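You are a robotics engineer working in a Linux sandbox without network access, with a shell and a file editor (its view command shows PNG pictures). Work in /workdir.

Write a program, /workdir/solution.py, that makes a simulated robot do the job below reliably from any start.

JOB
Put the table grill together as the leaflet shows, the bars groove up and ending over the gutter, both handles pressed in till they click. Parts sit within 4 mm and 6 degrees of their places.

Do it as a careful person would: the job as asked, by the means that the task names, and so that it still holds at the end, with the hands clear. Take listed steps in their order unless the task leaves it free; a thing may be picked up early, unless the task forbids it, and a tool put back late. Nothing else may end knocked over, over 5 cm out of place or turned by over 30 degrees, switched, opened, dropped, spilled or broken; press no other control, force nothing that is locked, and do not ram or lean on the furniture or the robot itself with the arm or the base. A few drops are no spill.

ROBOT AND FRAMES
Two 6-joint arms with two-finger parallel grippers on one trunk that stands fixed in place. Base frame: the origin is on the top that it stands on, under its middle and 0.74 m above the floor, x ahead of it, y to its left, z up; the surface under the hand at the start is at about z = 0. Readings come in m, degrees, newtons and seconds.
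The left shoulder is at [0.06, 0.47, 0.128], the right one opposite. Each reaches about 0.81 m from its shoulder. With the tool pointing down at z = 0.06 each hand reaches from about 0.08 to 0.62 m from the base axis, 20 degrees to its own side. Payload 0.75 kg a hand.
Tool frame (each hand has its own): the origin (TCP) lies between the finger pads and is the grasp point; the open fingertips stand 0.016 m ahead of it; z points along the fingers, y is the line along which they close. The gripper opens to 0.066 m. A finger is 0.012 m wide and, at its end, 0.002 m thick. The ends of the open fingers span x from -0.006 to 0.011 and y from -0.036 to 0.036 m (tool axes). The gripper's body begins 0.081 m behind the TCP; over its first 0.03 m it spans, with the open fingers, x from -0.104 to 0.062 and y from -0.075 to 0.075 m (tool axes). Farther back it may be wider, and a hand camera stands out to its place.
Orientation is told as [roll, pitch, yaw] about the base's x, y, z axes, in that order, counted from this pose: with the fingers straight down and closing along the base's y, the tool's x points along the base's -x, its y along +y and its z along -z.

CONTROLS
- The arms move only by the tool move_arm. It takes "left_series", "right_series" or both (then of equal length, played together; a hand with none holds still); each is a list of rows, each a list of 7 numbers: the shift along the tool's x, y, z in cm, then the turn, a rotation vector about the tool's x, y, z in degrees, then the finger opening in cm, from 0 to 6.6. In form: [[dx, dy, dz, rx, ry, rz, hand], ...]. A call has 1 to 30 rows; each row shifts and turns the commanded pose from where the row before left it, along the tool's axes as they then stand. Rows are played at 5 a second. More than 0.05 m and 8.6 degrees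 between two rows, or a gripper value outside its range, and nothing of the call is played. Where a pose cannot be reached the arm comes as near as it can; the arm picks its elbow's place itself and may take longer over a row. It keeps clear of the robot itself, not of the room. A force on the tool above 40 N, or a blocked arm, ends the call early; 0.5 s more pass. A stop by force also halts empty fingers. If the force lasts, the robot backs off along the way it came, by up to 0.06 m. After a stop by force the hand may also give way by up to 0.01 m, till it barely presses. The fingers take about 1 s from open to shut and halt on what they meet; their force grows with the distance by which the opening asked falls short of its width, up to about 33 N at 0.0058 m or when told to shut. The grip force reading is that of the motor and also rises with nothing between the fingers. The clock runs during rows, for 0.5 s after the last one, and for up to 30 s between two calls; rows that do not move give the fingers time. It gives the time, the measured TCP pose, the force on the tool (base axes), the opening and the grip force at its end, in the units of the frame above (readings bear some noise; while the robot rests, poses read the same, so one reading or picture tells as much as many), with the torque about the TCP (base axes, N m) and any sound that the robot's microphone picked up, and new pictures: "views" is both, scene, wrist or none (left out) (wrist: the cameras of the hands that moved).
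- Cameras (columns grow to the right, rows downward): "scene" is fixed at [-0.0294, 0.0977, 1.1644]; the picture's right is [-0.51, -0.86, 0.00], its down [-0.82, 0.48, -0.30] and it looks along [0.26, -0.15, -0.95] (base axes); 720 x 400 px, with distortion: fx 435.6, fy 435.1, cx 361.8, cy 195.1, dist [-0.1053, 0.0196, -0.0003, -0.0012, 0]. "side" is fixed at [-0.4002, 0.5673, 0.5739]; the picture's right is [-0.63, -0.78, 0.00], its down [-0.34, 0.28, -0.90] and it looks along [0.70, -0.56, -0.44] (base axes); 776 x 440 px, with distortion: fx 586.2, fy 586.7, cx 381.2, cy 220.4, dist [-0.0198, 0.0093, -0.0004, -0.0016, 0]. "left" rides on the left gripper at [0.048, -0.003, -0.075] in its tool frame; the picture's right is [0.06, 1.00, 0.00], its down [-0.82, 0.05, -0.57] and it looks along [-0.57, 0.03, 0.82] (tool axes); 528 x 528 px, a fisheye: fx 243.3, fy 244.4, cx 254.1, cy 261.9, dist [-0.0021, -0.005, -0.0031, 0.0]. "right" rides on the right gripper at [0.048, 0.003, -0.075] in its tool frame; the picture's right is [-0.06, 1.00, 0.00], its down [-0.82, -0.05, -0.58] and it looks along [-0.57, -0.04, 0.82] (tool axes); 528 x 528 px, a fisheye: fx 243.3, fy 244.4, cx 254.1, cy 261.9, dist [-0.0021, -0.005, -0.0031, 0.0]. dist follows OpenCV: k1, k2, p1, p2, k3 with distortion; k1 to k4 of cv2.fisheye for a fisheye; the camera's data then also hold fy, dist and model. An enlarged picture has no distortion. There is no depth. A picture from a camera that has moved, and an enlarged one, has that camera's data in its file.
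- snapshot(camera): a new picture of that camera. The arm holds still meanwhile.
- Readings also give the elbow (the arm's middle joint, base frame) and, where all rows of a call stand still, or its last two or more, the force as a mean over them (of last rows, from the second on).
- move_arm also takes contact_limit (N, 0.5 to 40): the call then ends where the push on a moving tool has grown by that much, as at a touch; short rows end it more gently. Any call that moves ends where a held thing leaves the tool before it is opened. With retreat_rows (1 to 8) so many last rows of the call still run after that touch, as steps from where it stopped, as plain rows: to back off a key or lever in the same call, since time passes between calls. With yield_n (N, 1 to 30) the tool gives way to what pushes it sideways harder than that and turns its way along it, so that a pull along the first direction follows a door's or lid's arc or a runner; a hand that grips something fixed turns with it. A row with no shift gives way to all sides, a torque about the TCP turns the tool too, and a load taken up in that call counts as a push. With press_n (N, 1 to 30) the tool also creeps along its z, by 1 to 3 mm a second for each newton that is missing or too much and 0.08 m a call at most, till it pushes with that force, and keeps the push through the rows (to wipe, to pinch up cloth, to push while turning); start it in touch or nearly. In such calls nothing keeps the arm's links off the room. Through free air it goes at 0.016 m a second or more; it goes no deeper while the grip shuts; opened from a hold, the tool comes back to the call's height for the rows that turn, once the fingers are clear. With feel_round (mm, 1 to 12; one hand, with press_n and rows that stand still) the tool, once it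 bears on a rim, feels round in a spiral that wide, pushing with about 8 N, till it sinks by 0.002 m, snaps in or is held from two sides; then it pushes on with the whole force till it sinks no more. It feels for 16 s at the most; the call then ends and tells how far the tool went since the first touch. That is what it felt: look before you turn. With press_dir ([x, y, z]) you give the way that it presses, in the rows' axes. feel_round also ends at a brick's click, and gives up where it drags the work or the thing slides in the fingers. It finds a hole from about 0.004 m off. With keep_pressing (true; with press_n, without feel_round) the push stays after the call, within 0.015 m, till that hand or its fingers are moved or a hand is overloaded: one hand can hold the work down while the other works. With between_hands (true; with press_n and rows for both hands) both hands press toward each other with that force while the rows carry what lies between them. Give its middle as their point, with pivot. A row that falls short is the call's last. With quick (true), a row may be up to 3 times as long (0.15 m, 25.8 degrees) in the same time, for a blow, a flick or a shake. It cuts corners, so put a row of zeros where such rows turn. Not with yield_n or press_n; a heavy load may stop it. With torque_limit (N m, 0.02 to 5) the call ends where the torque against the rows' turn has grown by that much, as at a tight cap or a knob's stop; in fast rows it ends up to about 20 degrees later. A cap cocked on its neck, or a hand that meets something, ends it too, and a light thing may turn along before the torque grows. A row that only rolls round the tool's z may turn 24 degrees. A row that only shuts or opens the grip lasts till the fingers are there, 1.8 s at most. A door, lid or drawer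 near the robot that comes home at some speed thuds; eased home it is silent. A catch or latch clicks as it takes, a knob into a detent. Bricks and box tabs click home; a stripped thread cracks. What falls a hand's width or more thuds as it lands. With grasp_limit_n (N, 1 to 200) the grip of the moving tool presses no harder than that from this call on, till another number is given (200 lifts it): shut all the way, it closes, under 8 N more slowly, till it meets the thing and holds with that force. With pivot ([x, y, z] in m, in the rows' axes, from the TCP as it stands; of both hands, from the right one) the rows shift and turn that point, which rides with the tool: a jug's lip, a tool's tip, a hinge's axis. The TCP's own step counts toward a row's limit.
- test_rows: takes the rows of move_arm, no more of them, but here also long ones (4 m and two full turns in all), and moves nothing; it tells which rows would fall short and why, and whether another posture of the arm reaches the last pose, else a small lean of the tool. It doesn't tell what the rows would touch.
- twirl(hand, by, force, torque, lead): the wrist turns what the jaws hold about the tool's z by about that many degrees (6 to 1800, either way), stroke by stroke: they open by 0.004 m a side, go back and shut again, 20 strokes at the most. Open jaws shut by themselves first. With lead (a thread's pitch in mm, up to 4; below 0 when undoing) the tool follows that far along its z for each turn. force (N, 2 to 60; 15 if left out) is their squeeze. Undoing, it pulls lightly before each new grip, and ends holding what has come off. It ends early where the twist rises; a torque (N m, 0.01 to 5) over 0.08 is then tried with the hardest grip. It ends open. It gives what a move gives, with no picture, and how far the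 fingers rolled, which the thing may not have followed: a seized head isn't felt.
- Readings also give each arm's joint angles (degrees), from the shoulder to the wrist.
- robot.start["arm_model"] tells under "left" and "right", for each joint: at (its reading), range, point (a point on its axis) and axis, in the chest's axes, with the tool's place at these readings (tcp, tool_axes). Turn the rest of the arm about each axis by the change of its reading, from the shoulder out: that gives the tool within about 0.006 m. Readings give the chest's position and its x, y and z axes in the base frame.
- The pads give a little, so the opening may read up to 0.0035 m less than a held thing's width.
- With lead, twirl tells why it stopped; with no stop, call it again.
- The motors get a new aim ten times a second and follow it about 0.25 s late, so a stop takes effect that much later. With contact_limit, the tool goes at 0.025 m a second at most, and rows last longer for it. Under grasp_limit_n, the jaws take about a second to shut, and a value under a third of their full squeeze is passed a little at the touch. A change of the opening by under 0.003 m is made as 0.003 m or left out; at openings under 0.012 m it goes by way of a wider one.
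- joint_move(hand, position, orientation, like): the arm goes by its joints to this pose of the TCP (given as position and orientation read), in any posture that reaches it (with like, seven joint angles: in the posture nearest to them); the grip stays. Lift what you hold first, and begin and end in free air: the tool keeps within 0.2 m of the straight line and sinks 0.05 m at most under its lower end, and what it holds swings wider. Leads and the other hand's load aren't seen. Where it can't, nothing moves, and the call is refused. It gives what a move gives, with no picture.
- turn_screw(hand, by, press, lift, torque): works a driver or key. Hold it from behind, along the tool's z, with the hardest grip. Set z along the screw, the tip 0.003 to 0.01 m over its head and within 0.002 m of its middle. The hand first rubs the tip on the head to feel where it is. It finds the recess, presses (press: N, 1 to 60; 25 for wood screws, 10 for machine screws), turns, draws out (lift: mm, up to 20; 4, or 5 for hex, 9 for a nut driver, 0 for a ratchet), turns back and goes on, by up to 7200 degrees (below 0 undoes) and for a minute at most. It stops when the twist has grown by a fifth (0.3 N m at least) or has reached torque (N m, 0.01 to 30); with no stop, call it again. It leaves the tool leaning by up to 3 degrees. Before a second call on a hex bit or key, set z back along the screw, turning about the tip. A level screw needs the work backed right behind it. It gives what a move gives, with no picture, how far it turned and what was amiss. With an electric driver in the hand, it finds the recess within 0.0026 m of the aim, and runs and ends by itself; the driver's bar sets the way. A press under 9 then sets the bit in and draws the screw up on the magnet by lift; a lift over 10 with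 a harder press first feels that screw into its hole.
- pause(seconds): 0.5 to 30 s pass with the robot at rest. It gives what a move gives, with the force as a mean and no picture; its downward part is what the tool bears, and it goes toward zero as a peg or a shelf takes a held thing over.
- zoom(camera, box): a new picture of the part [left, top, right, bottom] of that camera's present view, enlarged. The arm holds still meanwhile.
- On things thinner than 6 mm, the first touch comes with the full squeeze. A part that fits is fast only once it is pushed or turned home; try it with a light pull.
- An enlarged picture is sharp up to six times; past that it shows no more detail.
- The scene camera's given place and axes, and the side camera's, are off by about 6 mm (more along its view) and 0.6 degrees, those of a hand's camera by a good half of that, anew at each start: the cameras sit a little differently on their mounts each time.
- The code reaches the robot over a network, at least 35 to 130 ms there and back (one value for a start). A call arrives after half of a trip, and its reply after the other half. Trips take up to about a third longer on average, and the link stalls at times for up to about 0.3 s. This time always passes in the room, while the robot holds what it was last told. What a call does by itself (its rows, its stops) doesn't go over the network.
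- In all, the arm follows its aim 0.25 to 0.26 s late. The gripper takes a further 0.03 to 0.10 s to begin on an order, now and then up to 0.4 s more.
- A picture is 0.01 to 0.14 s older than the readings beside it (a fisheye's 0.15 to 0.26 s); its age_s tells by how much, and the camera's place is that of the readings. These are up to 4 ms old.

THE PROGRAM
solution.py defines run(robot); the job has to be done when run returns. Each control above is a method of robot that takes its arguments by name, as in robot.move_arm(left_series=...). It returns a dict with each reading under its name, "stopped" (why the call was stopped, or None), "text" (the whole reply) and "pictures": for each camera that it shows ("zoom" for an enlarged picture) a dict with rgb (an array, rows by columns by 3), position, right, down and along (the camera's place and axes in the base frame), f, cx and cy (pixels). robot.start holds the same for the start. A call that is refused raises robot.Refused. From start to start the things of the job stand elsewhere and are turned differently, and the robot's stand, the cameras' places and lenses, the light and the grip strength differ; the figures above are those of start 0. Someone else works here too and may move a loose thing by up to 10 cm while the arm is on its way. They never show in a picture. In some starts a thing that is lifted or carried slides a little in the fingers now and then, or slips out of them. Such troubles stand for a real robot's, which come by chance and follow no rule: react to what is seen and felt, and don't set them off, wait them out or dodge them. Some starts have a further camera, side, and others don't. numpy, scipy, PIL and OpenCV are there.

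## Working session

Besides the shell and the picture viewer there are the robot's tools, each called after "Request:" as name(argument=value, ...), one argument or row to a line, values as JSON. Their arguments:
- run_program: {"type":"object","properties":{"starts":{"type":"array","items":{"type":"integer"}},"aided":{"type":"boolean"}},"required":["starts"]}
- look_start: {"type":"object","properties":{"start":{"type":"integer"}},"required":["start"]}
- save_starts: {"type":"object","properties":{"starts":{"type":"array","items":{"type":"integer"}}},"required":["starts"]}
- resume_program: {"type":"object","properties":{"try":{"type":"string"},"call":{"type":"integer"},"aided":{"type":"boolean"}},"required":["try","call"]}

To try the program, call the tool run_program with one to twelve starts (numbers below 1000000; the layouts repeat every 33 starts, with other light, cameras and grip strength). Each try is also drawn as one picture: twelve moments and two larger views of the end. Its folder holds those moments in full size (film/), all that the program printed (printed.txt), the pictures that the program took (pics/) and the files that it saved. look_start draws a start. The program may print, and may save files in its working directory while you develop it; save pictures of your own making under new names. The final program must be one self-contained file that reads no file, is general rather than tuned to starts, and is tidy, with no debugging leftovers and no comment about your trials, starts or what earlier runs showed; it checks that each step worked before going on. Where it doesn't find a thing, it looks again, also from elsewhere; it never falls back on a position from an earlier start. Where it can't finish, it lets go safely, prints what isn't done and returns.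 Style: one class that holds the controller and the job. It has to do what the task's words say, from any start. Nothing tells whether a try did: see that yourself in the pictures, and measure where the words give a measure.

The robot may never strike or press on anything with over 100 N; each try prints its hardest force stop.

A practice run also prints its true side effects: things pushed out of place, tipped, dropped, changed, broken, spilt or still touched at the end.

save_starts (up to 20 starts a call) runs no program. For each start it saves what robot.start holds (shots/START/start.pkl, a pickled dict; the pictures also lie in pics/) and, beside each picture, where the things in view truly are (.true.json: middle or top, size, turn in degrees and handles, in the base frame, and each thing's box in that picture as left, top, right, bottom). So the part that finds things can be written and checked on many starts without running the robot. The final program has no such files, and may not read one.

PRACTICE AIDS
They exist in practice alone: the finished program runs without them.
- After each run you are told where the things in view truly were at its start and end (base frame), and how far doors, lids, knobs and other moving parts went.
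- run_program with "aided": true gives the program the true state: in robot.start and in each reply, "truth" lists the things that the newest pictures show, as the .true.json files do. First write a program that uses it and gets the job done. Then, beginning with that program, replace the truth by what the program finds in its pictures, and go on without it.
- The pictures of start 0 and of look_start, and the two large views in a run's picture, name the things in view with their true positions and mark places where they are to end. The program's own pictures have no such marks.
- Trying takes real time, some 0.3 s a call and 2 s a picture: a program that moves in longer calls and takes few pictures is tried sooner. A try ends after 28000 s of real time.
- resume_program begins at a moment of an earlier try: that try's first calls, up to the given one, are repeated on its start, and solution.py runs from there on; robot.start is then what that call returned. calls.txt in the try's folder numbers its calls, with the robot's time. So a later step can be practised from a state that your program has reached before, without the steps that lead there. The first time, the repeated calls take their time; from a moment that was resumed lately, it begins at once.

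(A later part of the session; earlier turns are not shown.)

View /workdir/runs/041_start102/film.png

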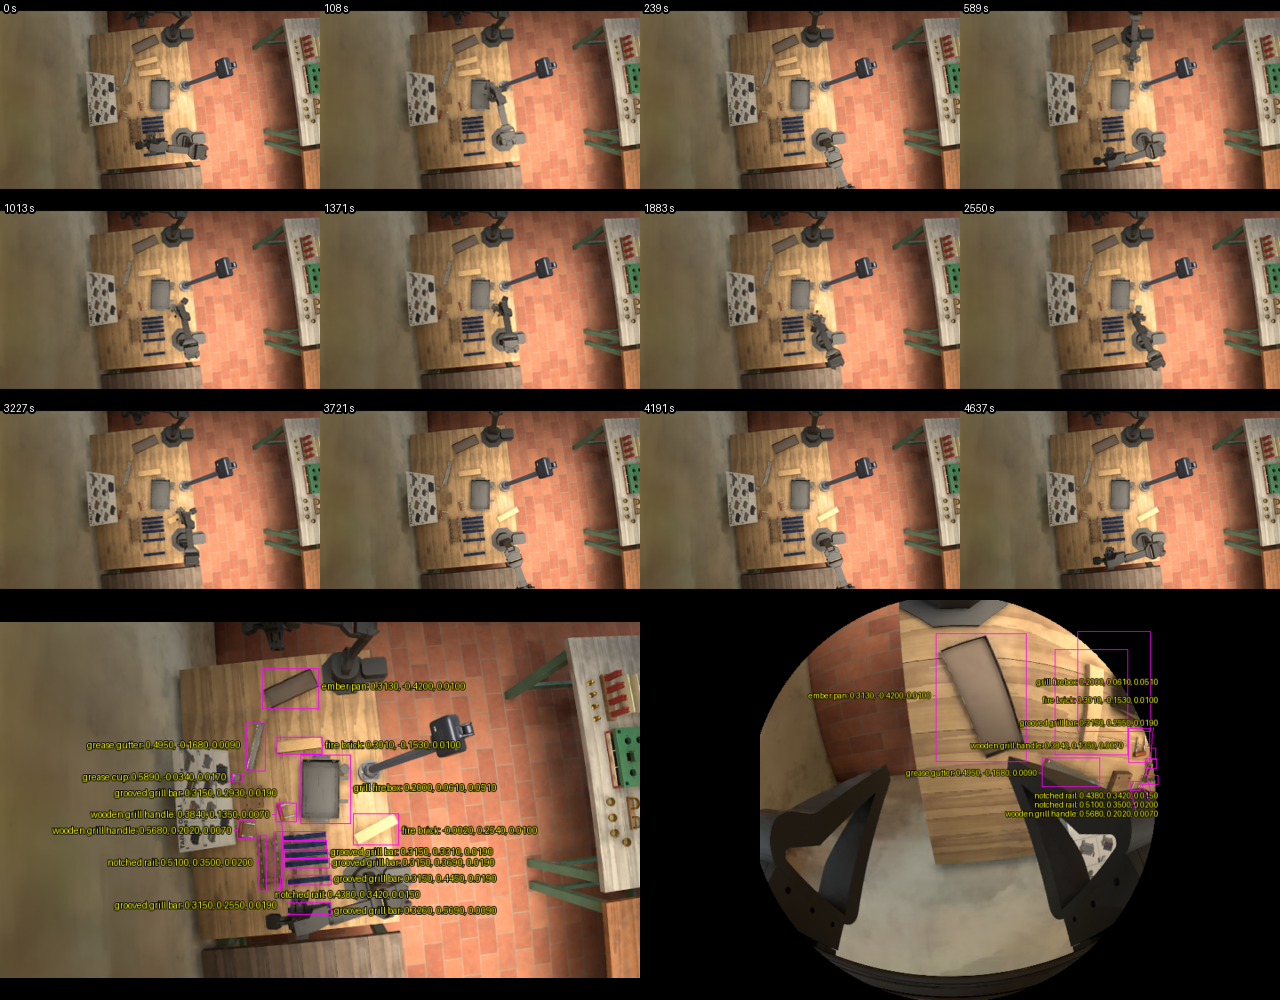

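```bash
cd /workdir; cat src/d_find.py
```

```text
# ---------------------------------------------------------------- finding things

STOCK = {"pan": 1, "bar": 6, "handle": 2, "gutter": 1, "brick": 2, "cup": 1, "rail": 2, "block": 1, "rail rack": 1,
         "bar rack": 1}
# The ways a thing can lie: its turn about x and y from upright, the yaw after which its look repeats, and how much
# better it has to fit in that way than in the usual one.
RESTS = {"firebox": [(0, 0, 360, 0)], "pan": [(0, 0, 180, 0)], "block": [(0, 0, 180, 0)],
         "bar rack": [(0, 0, 180, 0)], "rail rack": [(0, 0, 180, 0)],
         "bar": [(0, 0, 180, 0), (41, 0, 360, 0.07), (90, 0, 360, 0.12), (180, 0, 180, 0.12)],
         "handle": [(85, 0, 360, 0), (62, 0, 360, 0.01), (0, 0, 180, 0.08), (110, 0, 360, 0.03), (75, 15, 360, 0.03),
                    (75, -15, 360, 0.03)],
         "gutter": [(0, 0, 180, 0), (90, 0, 360, 0.13)], "brick": [(0, 0, 180, 0), (90, 0, 180, 0.05)],
         "cup": [(0, 0, 1, 0), (90, 0, 360, 0.05)], "rail": [(0, 0, 180, 0), (90, 0, 360, 0)]}
# Colour beside the table's (logarithms of brightness, red over green, blue over green), and its spread.
WOOD = ((-0.18, 0, -0.01), (0.25, 0.04, 0.06))
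STEEL = ((-0.13, -0.17, 0.21), (0.35, 0.05, 0.06))
COLOURS = {"firebox": ((-0.53, -0.18, 0.26), (0.3, 0.05, 0.06)), "leaflet": ((0.42, -0.17, 0.24), (0.25, 0.05, 0.08)),
           "pan": ((-0.35, -0.07, 0.15), (0.25, 0.03, 0.04)), "bar": ((-0.68, -0.38, 0.6), (0.35, 0.11, 0.15)),
           "handle": ((-0.48, 0.33, -0.07), (0.3, 0.1, 0.12)), "brick": ((0.22, -0.01, -0.04), (0.12, 0.03, 0.04)),
           "rail": ((-0.33, -0.1, 0.13), (0.35, 0.07, 0.09)), "gutter": STEEL, "cup": STEEL,
           "block": WOOD, "bar rack": WOOD, "rail rack": WOOD}
FIXTURES = ("leaflet", "block", "bar rack", "rail rack")
CELL = 2.5 * MM
DIRECTIONS = 12


def tones(log):
    return np.stack([log.mean(-1), log[..., 0] - log[..., 1], log[..., 2] - log[..., 1]], -1)


def likeness(kind, colour):
    looks = np.float32([COLOURS[kind], STEEL] if kind == "rail" else [COLOURS[kind]])
    misfit = np.min([(((colour - mean) / deviation) ** 2).sum(-1) for mean, deviation in looks], axis=0)
    return 1 / (1 + misfit / 4) ** 2


def beside_table(image, shown):
    """The tones of a picture's logarithm beside those of the table, which is most of what is warm in it."""
    colour = tones(image)
    warmth = colour[..., 1] - colour[..., 2]
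    return colour - np.median(colour[shown & (np.abs(warmth - np.percentile(warmth[shown], 70)) < 0.1)], axis=0)


def grip_colouring(sights, T):
    """How well the colour that the sights show along a handle's grip at T suits a handle."""
    points, colours = apply(T, np.linspace([-0.033, 0, 0], [0.033, 0, 0], 12)), []
    for sight in sights:
        seen = ~np.any([hidden_by(shape, apply(inv(B), sight.camera[:3, 3]), apply(inv(B), points))
                        for shape, B in sight.blockers], axis=0)
        colours += list(sample(sight.colour, project(sight.wide, apply(inv(sight.camera), points))[None])[0, seen])
    return likeness("handle", np.array(colours)).mean() if colours else 0.0


def rest_pose(kind, about_x, about_y):
    T = spin(y=about_y) @ spin(x=about_x)
    return shifted(T, -UP * apply(T, SHAPES[kind].corners)[:, 2].min())


def top_points(shape, T, count=24):
    """Points of the shape's surface, evenly spread as seen from above, in its own frame."""
    corners = apply(T, shape.corners)
    low, high = corners.min(0), corners.max(0)
    feet = np.random.default_rng(0).uniform(low, high, (25 * count, 3))
    columns = feet[:, None] * [1, 1, 0] + np.arange(high[2], low[2] - MM, -0.7 * MM)[:, None] * UP
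    columns = apply(inv(T), columns)
    points = []
    for column in columns:
        inside = depth_inside(shape, column) > 0
        if inside.any() and len(points) < count:
            points.append(column[inside.argmax()])
    return np.array(points)


def balanced(directions):
    """Weights that lend the few edges of a rare direction more say."""
    weights = (np.abs(directions @ directions.T) > 0.95).sum(1) ** -0.5
    return weights / weights.sum()


def top_view(views, low, high):
    """Pictures taken from one place, laid on the table with two pixels to a cell; and where they show it."""
    x, y = (np.arange(a, b, CELL / 2) for a, b in zip(low, high))
    grid = np.stack([*np.meshgrid(x, y, indexing="ij"), np.zeros((len(x), len(y)))], -1)
    image, best = np.zeros(grid.shape, np.float32), np.zeros(grid.shape[:2])
    for view in views:
        pixels = project(view, apply(inv(view.T), grid))
        shown = in_view(view, pixels, 1)
        layer = np.log(sample(view.image, pixels))
        if (shown & (best > 0)).any():
            layer += np.median((image - layer)[shown & (best > 0)], axis=0)
        quality = shown * view.f[0] * np.clip(np.minimum(pixels, view.size - pixels).min(-1) / 10, 0, 1)
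        image[quality > best] = layer[quality > best]
        best = np.maximum(best, quality)
    return image, best > 0


def edge_maps(image, shown):
    """For each direction of an edge's normal: how clearly such an edge runs through or near each cell."""
    image = cv2.GaussianBlur(image, (0, 0), 0.7)
    slopes = np.gradient(image, axis=(0, 1))
    shown = cv2.erode(shown.astype(np.uint8), np.ones((7, 7)))
    i, j = np.mgrid[-5:6, -5:6]
    maps = []
    for angle in np.arange(DIRECTIONS) * np.pi / DIRECTIONS:
        c, s = np.cos(angle), np.sin(angle)
        kernel = np.exp(-(c * i + s * j) ** 2 / 0.5 - (c * j - s * i) ** 2 / 10)
        kernel /= kernel.sum()
        across, along = (norm(cv2.filter2D(slopes[0] * float(a) + slopes[1] * float(b), -1, kernel), axis=2)
                         for a, b in ((c, s), (-s, c)))
        strength = np.maximum(across - 1.5 * along, 0) ** 2
        strength = cv2.dilate(strength / (strength + 0.025 ** 2), np.ones((3, 3))) * shown
        maps.append((strength - 0.5 * cv2.blur(strength, (25, 25)))[::2, ::2])
    return np.array(maps)


def make_chart(views, low, high):
    """The table between two corners as seen from one place: its edges, and its colours beside the table's own."""
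    image, shown = top_view(views, low, high)
    return Record(views=views, low=low, eye=views[0].T[:3, 3], shown=shown, colour=beside_table(image, shown),
                  maps=edge_maps(image, shown), vacant=np.zeros(shown.shape, np.uint8))


def unchanged(chart, earlier):
    """Where a chart looks as an earlier one from the same place did."""
    change = cv2.GaussianBlur(chart.colour - earlier.colour, (0, 0), 1.5)
    change = norm(change - np.median(change[chart.shown], axis=0), axis=2)
    return cv2.erode((change < max(0.06, 5 * np.median(change[chart.shown]))).astype(np.uint8), np.ones((5, 5)))


def shadow_of(eye, points):
    """Where the eye sees points against the table."""
    return eye[:2] + (points - eye)[..., :2] * eye[2] / np.maximum(eye[2] - points[..., 2:], 0.01)


def chart_pixels(chart, points):
    return (shadow_of(chart.eye, points) - chart.low)[..., ::-1] / (CELL / 2)


def direction_of(runs):
    """The numbers of the edge maps for lines on the table."""
    return np.rint(np.arctan2(runs[..., 0], -runs[..., 1]) * DIRECTIONS / np.pi).astype(int) % DIRECTIONS


@functools.cache
def spots_of(kind, rest):
    return top_points(SHAPES[kind], rest_pose(kind, *RESTS[kind][rest][:2]))


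def guesses(chart, kind, maps, free, lift=0.0):
    """Likely poses of a thing at some height, the best first, from sliding its outline over the chart's maps."""
    shape, pad, low, eye = SHAPES[kind], 130, chart.low, chart.eye
    hue = likeness(kind, chart.colour)[::2, ::2] * free
    stack = np.pad(np.clip(np.array([*maps, hue]) * free * 150 + 75, 0, 255).astype(np.uint8),
                   ((0, 0), (pad, 2 * pad), (pad, 2 * pad)), constant_values=75)
    size = int(np.clip(0.17 * eye[2] / CELL, 24, 90))
    windows = np.lib.stride_tricks.sliding_window_view(stack, (size, size), (1, 2))
    promising = cv2.dilate(cv2.blur(hue, (4, 4)), np.ones((31, 31))) > 0.4
    found = []
    for number, (about_x, about_y, period, _) in enumerate(RESTS[kind]):
        rest = shifted(rest_pose(kind, about_x, about_y), lift * UP)
        mid, half = apply(rest, shape.mid), shape.half @ rest[:3, :3].T
        usable = np.flatnonzero(~hidden_by(shape, apply(inv(rest), 50 * UP), shape.mid)
                                & (np.abs(half[:, 2]) < 0.8 * norm(half, axis=1)))
        weight = balanced(half[usable] / norm(half[usable], axis=1)[:, None])
        chosen = usable[np.searchsorted(np.cumsum(weight), (np.arange(110) + 0.5) / 110)]
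        faces = apply(rest, spots_of(kind, number)[:16])
        yaws = np.arange(0, period, np.clip(0.25 / norm(mid[:, :2], axis=1).max(), 2, 12)) * DEG
        turns = np.swapaxes(about(2, yaws), 1, 2)
        points = np.vstack([mid[chosen], faces]) @ turns
        halves, one, other = (v[chosen] @ rest[:3, :3].T @ turns for v in (shape.half, shape.one, shape.other))
        for i, j in itertools.product(*(range(0, n, size) for n in hue.shape)):
            if not promising[i:i + size, j:j + size].any():
                continue
            sight = eye - [*(low + CELL * (np.array([i, j]) + size / 2)), 0]
            flat = shadow_of(sight, points)
            cells = np.clip(np.rint(flat / CELL).astype(int), -pad, pad) + [i + pad, j + pad]
            bins = direction_of(shadow_of(sight, points[:, :110] + halves) - flat[:, :110])
            facing = one @ sight > 0, other @ sight > 0
            seen = np.where(shape.smooth[chosen], np.abs(one @ sight) < 0.25 * norm(sight), facing[0] | facing[1])
            scores = np.zeros((len(yaws), size, size), np.float32)
            for k, (cell, use) in enumerate(zip(cells, seen)):
                edges = windows[bins[k, use], cell[:110][use, 0], cell[:110][use, 1]].sum(0, dtype=np.uint16)
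                hues = windows[-1, cell[110:, 0], cell[110:, 1]].sum(0, dtype=np.uint16)
                scores[k] = edges * np.float32(1 / max(use.sum(), 1)) + hues * np.float32(0.5 / len(faces))
            top = scores.max(0)
            for a, b in np.argwhere((top == cv2.dilate(top, np.ones((5, 5)))) & (top > 165)):
                T = pose([*(low + CELL * np.array([i + a, j + b])), 0], about(2, yaws[scores[:, a, b].argmax()]))
                found.append(Record(kind=kind, T=T @ rest, rest=number, score=(top[a, b] - 112.5) / 150))
    return sorted(found, key=lambda guess: -guess.score)


def conviction(fit):
    """How far a fit stands out from what chance edges would give."""
    return ((fit.support + fit.firmness) / 2 - 0.3) * fit.count


def slid(T):
    """Poses shifted along a part's length, which few of its edges would show."""
    return [T @ pose([x * MM, 0, 0]) for x in range(-28, 29, 7) if x]


def fit_near(sights, kind, T, deviation):
    """Fits a part that should lie at T, but may have slid along its length, or, if it is a handle, have rolled."""
    shape = SHAPES[kind]
    fit = fit_pose(sights, shape, T, spread(deviation, deviation))
    rivals = [fit_pose(sights, shape, start, spread(2.5, 2), 16) for start in slid(T) if fit.firmness < 0.66]
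    rivals = [rival for rival in rivals if rival.firmness > max(fit.firmness + 0.12, 0.55)]
    for roll in (-30, -15, 15, 30) if kind == "handle" else ():
        rival = fit_pose(sights, shape, fit.T @ spin(x=roll), spread(2.5, (7, 2, 2), T[:3, :3]), 16)
        rivals += [rival] * int(conviction(rival) > 1.2 * abs(conviction(fit)))
    return max([fit] + rivals, key=conviction)


def resting_spread(kind, T):
    """How far a guessed pose may be off."""
    if kind == "handle":
        return spread((3, 3, 3), (12, 6, 6), T[:3, :3])
    return spread((2.5, 2.5, 1), (8, 1, 1.5) if kind == "bar" else (1.5, 1, 1.5), T[:3, :3])


def find_leaflet(chart):
    """The leaflet's board, from where a broad and deep field of white begins."""
    white = (chart.shown & (likeness("leaflet", chart.colour) > 0.3)).astype(np.float32)
    band = cv2.blur(white, (round(0.42 / (CELL / 2)), 3), borderType=cv2.BORDER_CONSTANT)
    broad = (band.max(1) > 0.5).astype(np.float32)
    rows = np.flatnonzero((broad > 0) & (np.convolve(broad, np.ones(60))[59:] > 40))
    if not len(rows):
        return []
    foot = chart.low + CELL / 2 * np.array([rows[0], band[rows[0]:rows[0] + 10].mean(0).argmax()])
    return [Record(kind="leaflet", T=pose([*foot, 0]))]


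def racks_under(kind, things):
    """Poses of a rack that would hold the most of the bars or rails found."""
    if kind == "bar rack":
        held = [level(t.T) @ spin(z=90) for t in things if t.kind == "bar"]
        seats = np.array([[x * MM, 0, 0] for x in NOTCHES])
    else:
        held = [level(t.T) for t in things if t.kind == "rail"]
        seats = np.array([[0, s * 25 * MM, 0] for s in SIDES])
    poses = [T @ pose(-seat) for T in held for seat in seats]
    filled = [sum(norm(apply(P, seats) - T[:3, 3], axis=1).min() < 0.008 for T in held) for P in poses]
    return [Record(kind=kind, rest=0, score=0, T=P) for P, n in zip(poses, filled) if n == max(filled)]


def judge(chart, guess, things, covariance):
    """Fits a guess to the chart's pictures, and scores it by edges and colour; lower where the table seems vacant."""
    shape = SHAPES[guess.kind]
    blockers = [(SHAPES[t.kind], t.T) for t in things if t.kind not in FIXTURES]
    outline = apply(guess.T, shape.mid[::3])
    sights = [Record(view=v, camera=v.T, doubt=None, blockers=blockers) for v in chart.views[1:] or chart.views
              if in_view(v, project(v, apply(inv(v.T), outline))).any()]
    fit = fit_pose(sights, shape, guess.T, covariance, tries=12)
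    spots = chart_pixels(chart, apply(fit.T, spots_of(guess.kind, guess.rest)))[None]
    score = (0.45 * fit.support + 0.3 * fit.firmness + 0.25 * likeness(guess.kind, sample(chart.colour, spots)).mean()
             - 0.25 * sample(chart.vacant, spots).mean())
    return Record(kind=guess.kind, T=fit.T, rest=guess.rest, score=score, eye=chart.eye, count=fit.count)


def uncovered(chart, things):
    """Where the chart shows none of these things."""
    free = chart.shown.astype(np.uint8)
    for thing in things:
        for solid in SHAPES[thing.kind].solids:
            pixels = np.rint(chart_pixels(chart, apply(thing.T, solid))).astype(np.int32)
            cv2.fillConvexPoly(free, cv2.convexHull(pixels), 0)
    return free


def survey(chart, wanted, known):
    """Seeks the wanted numbers of things on the table."""
    things = list(known)

    def unclaimed(kind):
        """Where the things known so far leave room to see one of this kind."""
        return uncovered(chart, [t for t in things if t.kind == kind or t.kind not in FIXTURES[kind != "handle":]])

    def is_free(guess):
        pixels = chart_pixels(chart, apply(guess.T, spots_of(guess.kind, guess.rest)))
        return sample(free, pixels[None]).mean() > (0.2 if guess.kind in FIXTURES else 0.6)

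    def rated(guess):
        fit = judge(chart, guess, things, resting_spread(guess.kind, guess.T))
        fit.score -= RESTS[guess.kind][guess.rest][3]
        return fit

    for kind, count in wanted.items():
        if not count:
            continue
        free, fits = unclaimed(kind), []
        waiting = racks_under(kind, things) if kind.endswith("rack") else []
        if kind != "bar rack":
            waiting += guesses(chart, kind, chart.maps, free[::2, ::2])
        for _ in range(25 + 5 * count):
            waiting = [g for g in waiting[:400] if is_free(g)]
            if not count or not waiting:
                break
            first, rivals = waiting[0], {}
            near = [g for g in waiting if norm((g.T - first.T)[:2, 3]) < (0.03 if kind == "handle" else 0.012)]
            for guess in near:
                rivals.setdefault(guess.rest, guess)
            waiting = [g for g in waiting if g is not first and not any(
                g.rest == r.rest and norm((g.T - r.T)[:2, 3]) < 0.008 for r in rivals.values())]
            fits.append(max(map(rated, rivals.values()), key=lambda f: f.score))
            if fits[-1].score > 0.64 and is_free(fits[-1]) and kind != "bar rack":
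                things.append(fits.pop())
                free, count = unclaimed(kind), count - 1
        for fit in sorted(fits, key=lambda f: -f.score):
            if count and fit.score > (0.25 if kind == "bar rack" else 0.42) and is_free(fit):
                things.append(fit)
                free, count = unclaimed(kind), count - 1
    return things[len(known):]


def middle_of(kind, T):
    return apply(T, (SHAPES[kind].low + SHAPES[kind].high) / 2)


def alike(one, other, distance=0.014):
    """Whether two finds stand for the same thing at the same place."""
    return (one.kind == other.kind and norm(middle_of(one.kind, one.T) - middle_of(one.kind, other.T)) < distance
            and (one.kind == "cup" or abs(one.T[:3, 0] @ other.T[:3, 0]) > 0.95))


def near_by(one, other, distance):
    """Whether two things come as near as this to each other."""
    return clearance(shape_spheres(SHAPES[one.kind], one.T), [(SHAPES[other.kind], other.T)]) < distance


def unrest(kind, poses, solids):
    """For poses of a part: by how much one of its ends floats over what should bear it, or sinks into it."""
    spheres = shape_spheres(SHAPES[kind], poses)
    front = (spheres[0, :, :3] - middle_of(kind, poses[0])) @ poses[0, :3, 0] > 0
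    gaps = [np.minimum(clearance(end, solids, 0.02), height_of(end)) for end in (spheres[:, front], spheres[:, ~front])]
    return np.abs(np.array(gaps) - MM).max(0)


def leanings(kind, T, eye, solids):
    """The poses that look much like T from the eye, and in which both ends of the part bear on something."""
    middle = middle_of(kind, T)
    ray, across = (eye - middle) / (eye - middle)[2], level(T)[:3, 1]
    pitches = np.arange(-42, 43, 21 if kind in ("handle", "cup") else 6) * DEG + np.arcsin(T[2, 0])
    poses = np.array([pose(middle + ray * (height - middle[2]), turn(across * pitch)) @ pose(-middle) @ T
                      for height in np.arange(0.006, 0.15, 0.009) for pitch in pitches])
    misfit = unrest(kind, poses, solids)
    return poses[[k for k in np.argsort(misfit) if misfit[k] < 0.006]]


def strays(chart, kind, known):
    """Likely poses, the best first, of a part that may have fallen anywhere, also onto or against the known things."""
    solids = [(SHAPES[t.kind], t.T) for t in known if t.kind != "leaflet"]
    explained = np.zeros(chart.maps.shape, np.uint8)
    for shape, T in solids:
        sight = Record(view=chart.views[0], camera=chart.views[0].T, blockers=[s for s in solids if s[1] is not T])
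        mid, half = seen_pieces(sight, shape, T)
        ends = np.stack([chart_pixels(chart, mid + s * half) / 2 for s in SIDES], 1)
        for number, line in zip(direction_of((ends[:, 1] - ends[:, 0])[:, ::-1]), np.rint(ends).astype(np.int32)):
            for k in (-1, 0, 1):
                cv2.polylines(explained[(number + k) % DIRECTIONS], [line], False, 1, 2)
    maps = np.where(explained > 0, np.minimum(chart.maps, 0.25), chart.maps)
    free = uncovered(chart, [t for t in known if t.kind == "leaflet"])
    found = [g for lift in (0.01, 0.05, 0.1) for g in guesses(chart, kind, maps, free[::2, ::2], lift)]
    places, fits = [], []
    for guess in sorted(found, key=lambda g: -g.score)[:300]:
        shadow = shadow_of(chart.eye, middle_of(kind, guess.T))
        place = Record(kind=kind, T=pose([*shadow, 0], level(guess.T)[:3, :3]))
        if len(places) < 14 and sum(alike(place, other, 0.02) for other in places) < 2:
            places.append(place)
            for T in leanings(kind, guess.T, chart.eye, solids)[:6]:
                fit = judge(chart, Record(kind=kind, T=T, rest=guess.rest), known, spread(4, (12, 3, 2), T[:3, :3]))
                fit.score += guess.score
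                fits.append(fit)
    best = []
    for fit in sorted(fits, key=lambda f: -f.score):
        if fit.count > 15 and not any(alike(fit, other, 0.025) for other in best + known):
            best.append(fit)
    return best
```

```bash
cd /workdir; sed -n 1,400p src/f_job.py
```

```text
# ---------------------------------------------------------------- the controller and the job

# How far each joint trails its aim, and the torque (N m) with which it answers a further radian.
FRICTION = np.array([0.3, 0.65, 0.46, 0.22, 0.18, 0.35]) * DEG
STIFFNESS = np.array([100, 300, 220, 75, 100, 30])
CAMERA_NOISE = spread(0.4, 0.12)
WIDE_OPEN = 0.066
STAND_OFF = 0.055
TABLE = (np.array([0.03, -0.68]), np.array([0.78, 0.72]))
# Costs in planning, and the merit of taking first a thing that has been moved.
CRAMPED, HAND_OVER, PUT_DOWN, UNSETTLED = 5.0, 6.0, 18.0, 30.0
# The number of troubles after which a step is given up.
PATIENCE = 12


class Trouble(Exception):
    """Something did not go as planned."""


class Lost(Trouble):
    """A thing is not where it was thought to be."""


def backed(T, distance=STAND_OFF):
    return T @ pose([0, 0, -distance])


def raised(T, height):
    return pose(UP * height) @ T


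def among(thing, things):
    return any(thing is other for other in things)


def number_of(kind, things):
    return sum(thing.kind == kind for thing in things)


class GrillBuilder:
    """Finds the parts, calibrates both arms on the firebox and builds the grill step by step."""

    def __init__(self, robot):
        self.robot, self.rng = robot, np.random.default_rng(0)
        self.hands = [self.make_hand("left", 0), self.make_hand("right", 18)]
        self.furniture = [(MAST, np.eye(4))] + [(FOOT, pose(h.arm.shoulder * [1, 1, 0])) for h in self.hands]
        self.things, self.placed, self.phantoms, self.snags, self.firebox = [], {}, [], [], None
        self.scene_error, self.first_views, self.cameras = np.eye(4), [], collections.deque(maxlen=30)
        self.clicked, self.fallen, self.failures = False, [], 0
        deviations = np.r_[np.array([1.2, 1.2, 1.2, 3, 3, 3]) * DEG, [4 * MM] * 3, [0.6 * DEG] * 3,
                           [4 * MM] * 3, [0.7 * DEG] * 3]
        self.covariance = np.diag(np.r_[deviations, deviations, [1e-5] * 6] ** 2)

    def make_hand(self, name, first):
        """An arm's state, its grip and its calibration, whose errors begin at `first` in the covariance."""
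        start = self.robot.start
        arm, T, lens = arm_geometry(start, name), read_pose(start, name), make_view(start["pictures"][name])
        return Record(name=name, arm=arm, side=np.sign(arm.shoulder[1]), lens=lens,
                      q=inverse(arm, T)[0], lag=np.zeros(6), force=np.zeros(3), inverted=False,
                      opening=WIDE_OPEN, gap=WIDE_OPEN, load=None, hold=None, width=0.0,
                      offsets=np.zeros(6), base=np.eye(4), eye=inv(T) @ lens.T,
                      span=slice(first, first + 18), anchors=0)

    def other(self, hand):
        return self.hands[hand is self.hands[0]]

    # ------------------------------------------------------------ where everything is

    def tool(self, hand, q=None):
        return hand.base @ forward(hand.arm, hand.q if q is None else q)[0]

    def joints_for(self, hand, T):
        return inverse(hand.arm, inv(hand.base) @ T)

    def note(self, reply):
        """Takes in the readings. The joints trail their aims by `lag`."""
        self.clicked |= bool(re.search(r"heard.*(snap|click)", reply["text"]))
        for hand in self.hands:
            q = inverse(hand.arm, read_pose(reply, hand.name))[0] + hand.offsets
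            hand.q, hand.lag = q, hand.lag + hand.q - q
            hand.gap, angles = reply[hand.name + "_finger_gap"], np.array(reply[hand.name + "_joint angles"])[JOINTS]
            hand.inverted = angles[2] * DEG < ELBOW_SET_OFF or angles[4] < 0
            hand.force = np.array(reply.get(hand.name + "_mean force", reply[hand.name + "_ft_force"]))
            if hand.load:
                hand.load.T = self.tool(hand) @ hand.hold

    def solids(self, *without):
        return [(SHAPES[t.kind], t.T) for t in self.things if not among(t, without)]

    def arm_solids(self, hand, q=None):
        q = hand.q if q is None else q
        return gripper_solids(self.tool(hand, q), hand.gap) + link_solids(hand.arm, q)

    def nearest_hand(self, T):
        return min(self.hands, key=lambda hand: norm(T[:3, 3] - hand.arm.shoulder))

    def loose(self, kind):
        return [t for t in self.things if t.kind == kind and not among(t, self.placed.values())]

    def forget(self, thing):
        self.things = [t for t in self.things if t is not thing]

    def rooms(self, hand, q, gap=0.0):
        """How far the arm and its load stay from the table and from each other thing, at the joint angles q."""
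        T = self.tool(hand, q)
        spheres = [gripper_spheres(T, max(hand.gap, hand.opening, gap)), forearm_spheres(hand.arm, q)]
        if hand.load:
            spheres.append(shape_spheres(SHAPES[hand.load.kind], T @ hand.hold))
        spheres = np.concatenate(spheres, -2)
        solids = self.solids(hand.load) + self.furniture + self.arm_solids(self.other(hand))
        return np.concatenate([clearances(spheres, solids), height_of(spheres)[..., None]], -1)

    # ------------------------------------------------------------ moving

    def send(self, hand, aims):
        """Leads the joints' aims from the first of these through the others, never near a straight elbow or wrist."""
        aims = [aims[0], *np.clip(aims[1:], *(hand.arm.limits + [-5 * DEG, 5 * DEG]).T)]
        rows = rows_through(forward(hand.arm, np.array(aims) - hand.offsets)[0], hand.opening)
        for first in range(0, len(rows), 30):
            reply = self.robot.move_arm(**{hand.name + "_series": rows[first:first + 30]})
            if reply["stopped"]:
                break
        hand.lag, was_inverted = aims[-1] - hand.q, hand.inverted
        self.note(reply)
        if reply["stopped"]:
            hand.lag = np.zeros(6)
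        for each in self.hands:
            if each.load and each.gap < max(each.width - 0.006, 0.4 * each.width):
                self.fallen, each.load = [each.load], None
                self.forget(self.fallen[0])
                raise Lost(f"the {self.fallen[0].kind} has slipped out of the fingers")
        if reply["stopped"] or hand.inverted > was_inverted:
            raise Trouble(reply["stopped"] or "the arm has changed its posture")

    def play(self, hand, path, still=0, unload=False):
        """Runs through joint angles, aiming past each by the joints' friction. To unload is to give up a push."""
        q, lag = hand.q, np.clip(hand.lag, -FRICTION, FRICTION)
        aims, run = [q + (hand.lag if unload else lag)], np.zeros(6)
        for target in path:
            moves, way = np.abs(target - q) > 0.08 * DEG, np.sign(target - q)
            run = np.where(moves, (way * run > 0) * run + target - q, run)
            q, lag = np.where(moves, target, q), np.where(moves, way * np.maximum(way * lag, 0.85 * FRICTION), lag)
            aims.append(q + lag)
        self.send(hand, aims + aims[-1:] * still)
        hand.lag = np.where(np.abs(run) > 3 * DEG, np.sign(run) * FRICTION, hand.lag)

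    def bear_down(self, hand, force):
        """With the fingertips on something, aims the joints so far past it that they push straight down so hard."""
        T, axes, points = forward(hand.arm, hand.q)
        torques = np.cross(axes, T[:3, 3] + 16 * MM * T[:3, 2] - points) @ (hand.force - force * UP)
        self.send(hand, [hand.q + hand.lag + share * torques / STIFFNESS for share in [0, 0.4] + [0.8] * 5])

    def follow(self, hand, corners, stride, **options):
        """Goes along a line through joint angles, easing in and out, with rows no longer than stride."""
        dense = np.vstack([np.linspace(a, b, 12, endpoint=False) for a, b in zip([hand.q, *corners], corners)]
                          + [corners[-1]])
        T = forward(hand.arm, dense)[0]
        length = np.r_[0, np.cumsum(separation(T[1:], T[:-1], 0.28) + 1e-9)]
        calls = int(length[-1] / (20 * stride)) + 1
        for k in range(calls):
            count = int(length[-1] / calls / stride) + 2
            paces = np.minimum(np.minimum(np.arange(1, count + 3), np.arange(count + 2, 0, -1)), 3)
            marks = (k + np.cumsum(paces) / paces.sum()) * length[-1] / calls
            self.play(hand, np.column_stack([np.interp(marks, length, angles) for angles in dense.T]), **options)

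    def glide(self, hand, T, stride=0.012, **options):
        """Goes straight to the tool pose T."""
        start = self.tool(hand)
        twist = twist_between(start, T)
        q, slack = self.joints_for(hand, np.array([nudged(start, twist * u) for u in np.linspace(0.2, 1, 5)]))
        if slack.min() < -6 * DEG:
            raise Trouble("out of reach")
        self.follow(hand, q, stride, **options)

    def settle(self, hand, T, tolerance=1.0 * MM, tries=3):
        """Corrects what the soft joints left over, sideways more finely than along the fingers."""
        pushed = np.zeros(3)
        for _ in range(tries):
            miss = twist_between(self.tool(hand), T)
            pushed += miss[:3]
            if norm(miss * [1, 1, 0.4, 0.04, 0.04, 0.08]) < tolerance:
                break
            if norm(pushed) > 0.012 and norm(hand.force) > 14:
                raise Trouble("the hand is held back")
            if norm(miss * [1, 1, 1, 0.2, 0.2, 0.2]) > 0.015:
                self.glide(hand, T)
            else:
                self.play(hand, [hand.q + 0.85 * (self.joints_for(hand, T)[0] - hand.q)])

    def route(self, hand, goal, tries=700):
        """Corners of a way to the joint angles `goal` that soon gains room from everything, and keeps it.

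        Branches are grown from both ends, upward first, till two of them can be joined.
        """
        ends = self.tool(hand, np.array([hand.q, goal]))
        given = np.minimum(self.rooms(hand, np.array([hand.q, goal])), 0.031)[:, None] - 0.003
        least_slack, slope, most = min(self.joints_for(hand, ends)[1].min(), 0) - DEG, 0.35, 0.028

        def is_free(a, b):
            path = np.linspace(a, b, int(np.abs(b - a).max() / 0.04) + 3)
            T = self.tool(hand, path)
            again, slack = self.joints_for(hand, T)
            need = np.minimum((given + slope * separation(ends[:, None], T, 0.1)[..., None]).min(0), most)
            return (slack.min() > least_slack and np.abs(again - path).max() < 0.01
                    and all((self.rooms(hand, path[::-k]) >= need[::-k]).all() for k in (5, 1)))

        if is_free(hand.q, goal):
            return [goal]
        trees, lift = ([[hand.q]], [[goal]]), np.array([0, -1, 0, 0, 0.4, 0])
        for k in range(tries):
            slope, most = (slope, most) if k < 250 else (0.12, 0.02)
            own, others = trees[k % 2], trees[1 - k % 2]
            branch = own[self.rng.integers(len(own)) if k > 3 else 0]
            size = (0.12, 0.3)[k // 2] if k < 4 else self.rng.choice([0.06, 0.15, 0.4])
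            branch = branch + [branch[-1] + size * (lift if k < 4 else 0.6 * lift + self.rng.normal(size=6))]
            if not is_free(*branch[-2:]):
                continue
            own.append(branch)
            for other in sorted(others, key=lambda way: len(way) + norm(way[-1] - branch[-1]))[:3]:
                if is_free(branch[-1], other[-1]):
                    way = (branch + other[::-1])[::-1 if k % 2 else 1]
                    for n in range(len(way) - 2, 0, -1):
                        if is_free(way[n - 1], way[n + 1]):
                            del way[n]
                    return way[1:]
        raise Trouble("no free way")

    def travel(self, hand, T, still=0):
        self.follow(hand, self.route(hand, self.joints_for(hand, T)[0]), 0.028 if hand.load else 0.034, still=still)

    def retire(self, hand, out_of_sight=False):
        """Takes the arm out of the other's way, or right out of the scene camera's view of the table."""
        place, yaw = ((-0.02, 0.8, 0.25), 100) if out_of_sight else ((0.33, 0.5, 0.3), 0)
        T = pose(np.array(place) * [1, hand.side, 1], about(2, hand.side * yaw * DEG) @ DOWN_AXES)
        if norm((self.tool(hand) - T)[:3, 3]) > 0.03:
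            self.travel(hand, T)

    def unbend(self, hand):
        """Brings an arm whose elbow or wrist has gone over to the other side back into the usual posture."""
        T = pose([0.33, 0.4 * hand.side, 0.33], DOWN_AXES)
        like = np.insert(inverse(hand.arm, T)[0] * hand.arm.signs / DEG, 2, 0)
        self.note(self.robot.joint_move(hand=hand.name, position=T[:3, 3].tolist(), orientation=[0, 0, 0],
                                        like=like.tolist()))
        hand.lag = np.zeros(6)

    def open_to(self, hand, opening):
        hand.opening = float(np.clip(opening, 0.012, WIDE_OPEN))
        if abs(hand.gap - hand.opening) > 0.002:
            self.play(hand, [], still=2)

    # ------------------------------------------------------------ looking

    def sight(self, hand, view, q, subject):
        """What a picture from this hand's camera at q can show of the subject."""
        hands = gripper_solids(self.tool(hand, q), hand.gap) + self.arm_solids(self.other(hand))
        solids = [(shape, T) for shape, T in self.solids(subject) if norm((T - subject.T)[:2, 3]) < 0.3]
        return Record(view=view, camera=self.tool(hand, q) @ hand.eye, doubt=None, hands=hands, blockers=hands + solids)

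    def sensitivity(self, hand, q):
        """How the firebox's apparent pose, seen at q, hangs on the calibration; and that pose's covariance."""
        T, axes, points = forward(hand.arm, q)
        camera, spot = hand.base @ T @ hand.eye, self.firebox.T[:3, 3]
        H, from_camera = np.zeros((6, 42)), lever(spot - camera[:3, 3])
        H[:, 36:] = np.eye(6)
        H[:, hand.span] = -np.hstack([np.vstack([np.cross(axes, spot - points).T, axes.T]),
                                      lever(spot - hand.arm.shoulder), from_camera @ np.kron(np.eye(2), T[:3, :3])])
        return H, H @ self.covariance @ H.T + from_camera @ CAMERA_NOISE @ from_camera.T

    def loosen_firebox(self, shift_mm, turn_deg):
        """Allows that the firebox may have moved by about so much."""
        self.covariance[36:, 36:] += spread((shift_mm, shift_mm, 0), (0, 0, turn_deg))

    def anchor(self, hand, view):
        """Improves the calibration by the firebox in a new picture. Gives the camera's pose, or None."""
        H, S = self.sensitivity(hand, hand.q)
        sight = self.sight(hand, view, hand.q, self.firebox)
        doubt = np.sqrt(np.trace(S[:3, :3]))
        fit = fit_pose([sight], SHAPES["firebox"], self.firebox.T, S, tries=300 if doubt > 0.006 else 32)
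        if fit.count < 60 or min(fit.support, fit.firmness) < 0.45:
            return None
        hand.anchors += 1
        gain = self.covariance @ H.T @ inv(S)
        change = gain @ twist_between(self.firebox.T, fit.T)
        self.covariance -= gain @ (S - inv(inv(S) + fit.information)) @ gain.T
        moved = nudged(self.firebox.T, change[36:]) @ inv(self.firebox.T)
        for thing in (self.firebox, *self.placed.values()):
            thing.T = moved @ thing.T
        for camera in self.cameras:
            camera[:] = moved @ camera
        for each in self.hands:
            joints, base, eye = change[each.span].reshape(3, 6)
            each.offsets, each.q, each.eye = each.offsets + joints, each.q + joints, nudged(each.eye, eye)
            each.base = nudged(pose(each.arm.shoulder), base) @ pose(-each.arm.shoulder) @ each.base
        return self.firebox.T @ inv(fit.T) @ sight.camera

    def look(self, hand, subject, closely=True):
        """Takes a picture from where the hand is, enlarged if the subject is small in it."""
        view = make_view(self.robot.snapshot(camera=hand.name)["pictures"][hand.name])
        camera = self.firebox and self.anchor(hand, view)
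        sight = self.sight(hand, view, hand.q, subject)
        sight.anchored, sight.wide = camera is not None, view
        sight.camera, sight.doubt = (camera, CAMERA_NOISE) if sight.anchored else (sight.camera, 6 * CAMERA_NOISE)
        self.cameras += [camera] * sight.anchored
        points = apply(inv(sight.camera) @ subject.T, SHAPES[subject.kind].corners)
        pixels = project(view, points)
        size = max(np.ptp(pixels, axis=0).max() * 1.3, 0.2 * view.f[0] / norm(points.mean(0)))
        corners = (pixels.min(0) + pixels.max(0)) / 2 + np.array([[-0.5], [0.5]]) * size
        if closely and size < 300 and in_view(view, corners.mean(0), 90):
            area = np.clip(corners, 0, view.size).astype(int).ravel().tolist()
            sight.view = make_view(self.robot.zoom(camera=hand.name, box=area)["pictures"]["zoom"])
        return sight

    def telling(self, sight, subject):
        """What a sight would tell about the subject's pose, as an information matrix."""
        mid, half = seen_pieces(sight, SHAPES[subject.kind], subject.T)
        if len(mid) < 8:
            return np.zeros((6, 6))
        *_, jacobian, weight = edge_motion(sight.view, sight.camera, mid, half, subject.T[:3, 3])
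        from_camera = lever(subject.T[:3, 3] - sight.camera[:3, 3])
        edges = (jacobian.T * weight) @ jacobian / 6 + 1e-6 * np.eye(6)
        return inv(inv(edges) + from_camera @ CAMERA_NOISE @ from_camera.T)

    def go_and_look(self, hand, subject, earlier=(), distances=(0.16, 0.26), lowest=35, margin=0.03):
        """Goes to the free place from which a picture adds most to what is known of the subject, and takes it."""
        count, rng = 1500, self.rng
        far = rng.uniform(*distances, count) + 0.2 * (rng.random(count) < 0.3) * rng.random(count)
        aim = (about(2, rng.uniform(0, 2 * np.pi, count))
               @ about(1, np.arccos(rng.uniform(-1, -np.sin(lowest * DEG), count))))
        cameras = pose(middle_of(subject.kind, subject.T) - far[:, None] * aim[..., 2],
                       aim @ about(2, rng.uniform(0, 2 * np.pi, count)) @ about(0, -rng.uniform(0.15, 0.5, count)))
        q, slack = self.joints_for(hand, cameras @ inv(hand.eye))
        cost = 0.35 * np.abs(q - hand.q).max(1) + 8 * np.maximum(far - distances[1], 0)
        order = [k for k in np.argsort(cost + 0.8 * rng.random(count)) if slack[k] > 3 * DEG][:90]
        order = [k for k, room in zip(order, self.rooms(hand, q[order], WIDE_OPEN) if order else ())
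                 if room.min() > margin][:20]
        prior = inv(inv(spread(5, 5)) + sum(self.telling(sight, subject) for sight in earlier))
        merits = []
        for k in order:
            doubt = self.sensitivity(hand, q[k])[1] if subject is self.firebox else prior
            told = self.telling(self.sight(hand, hand.lens, q[k], subject), subject)
            merits.append(np.linalg.slogdet(np.eye(6) + doubt @ told)[1] / 2 - cost[k])
        for best in np.argsort(merits)[::-1][:4]:
            try:
                way = self.route(hand, q[order[best]], 60)
            except Trouble:
                continue
            self.follow(hand, way, 0.034, still=2)
            self.open_to(hand, WIDE_OPEN)
            return self.look(hand, subject, closely=subject is not self.firebox)
        raise Trouble(f"no place to see the {subject.kind} from")

    def scan(self):
        """A chart of the table from the scene camera, with both arms out of the way: the whole, then enlarged parts."""
        for hand in self.hands:
            self.retire(hand, out_of_sight=True)
        views = [make_view(self.robot.snapshot(camera="scene")["pictures"]["scene"])]
        whole = views[0]
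        grid = np.stack(np.meshgrid(*(np.arange(a, b, 0.02) for a, b in zip(*TABLE)), [0.0]), -1).reshape(-1, 3)
        pixels = project(whole, apply(inv(whole.T), grid))
        pixels = pixels[in_view(whole, pixels, 0)]
        size = whole.size / np.clip(whole.T[2, 3] / whole.f[0] / 0.0008, 2, 6)

        def starts(values, axis):
            count = int(max(0, np.ceil((np.ptp(values) - size[axis]) / (size[axis] - 8)))) + 1
            return np.linspace(values.min(), values.max() - size[axis], count).clip(0, whole.size[axis] - size[axis])

        for y in starts(pixels[:, 1], 1):
            for x in starts(pixels[np.abs(pixels[:, 1] - y - size[1] / 2) < size[1] / 2 + 3, 0], 0):
                area = [int(x), int(y), int(x + size[0]), int(y + size[1])]
                views.append(make_view(self.robot.zoom(camera="scene", box=area)["pictures"]["zoom"]))
        for view in views:
            view.T = self.scene_error @ view.T
        chart = make_chart(views, *TABLE)
        if self.first_views:
            earlier = [Record(**vars(first) | {"T": view.T}) for first, view in zip(self.first_views, views)]
            chart.vacant = unchanged(chart, make_chart(earlier, *TABLE)) * uncovered(chart, self.things)
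        return chart

    def take_stock(self, kind):
        """Finds anew everything that is not built in, and searches on where a part of this kind is missing."""
        steady = self.placed and self.sight_firebox()
        chart = self.scan()
        known = [t for t in self.things if t.kind == "leaflet"] or find_leaflet(chart)
        seen = [] if steady else survey(chart, {"firebox": 1}, known)
        if not steady:
            self.adopt((seen or self.look_around("firebox"))[0].T)
        found = self.list_things(chart, known + [self.firebox, *self.placed.values()], kind)
        self.first_views = self.first_views or chart.views
        if not steady:
            self.calibrate()
        if seen:
            errors = [level(self.firebox.T) @ spin(z=z) @ inv(level(seen[0].T)) for z in (0, 180)]
            error = max(errors, key=np.trace)
            self.scene_error = error @ self.scene_error
            for thing in found:
                thing.T = error @ thing.T
        if number_of(kind, self.things) < STOCK[kind]:
            self.seek(kind, chart, [t for t in found if not among(t, self.things)])
        if number_of(kind, self.things) >= STOCK[kind] and self.placed:
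            self.check_grill()
```

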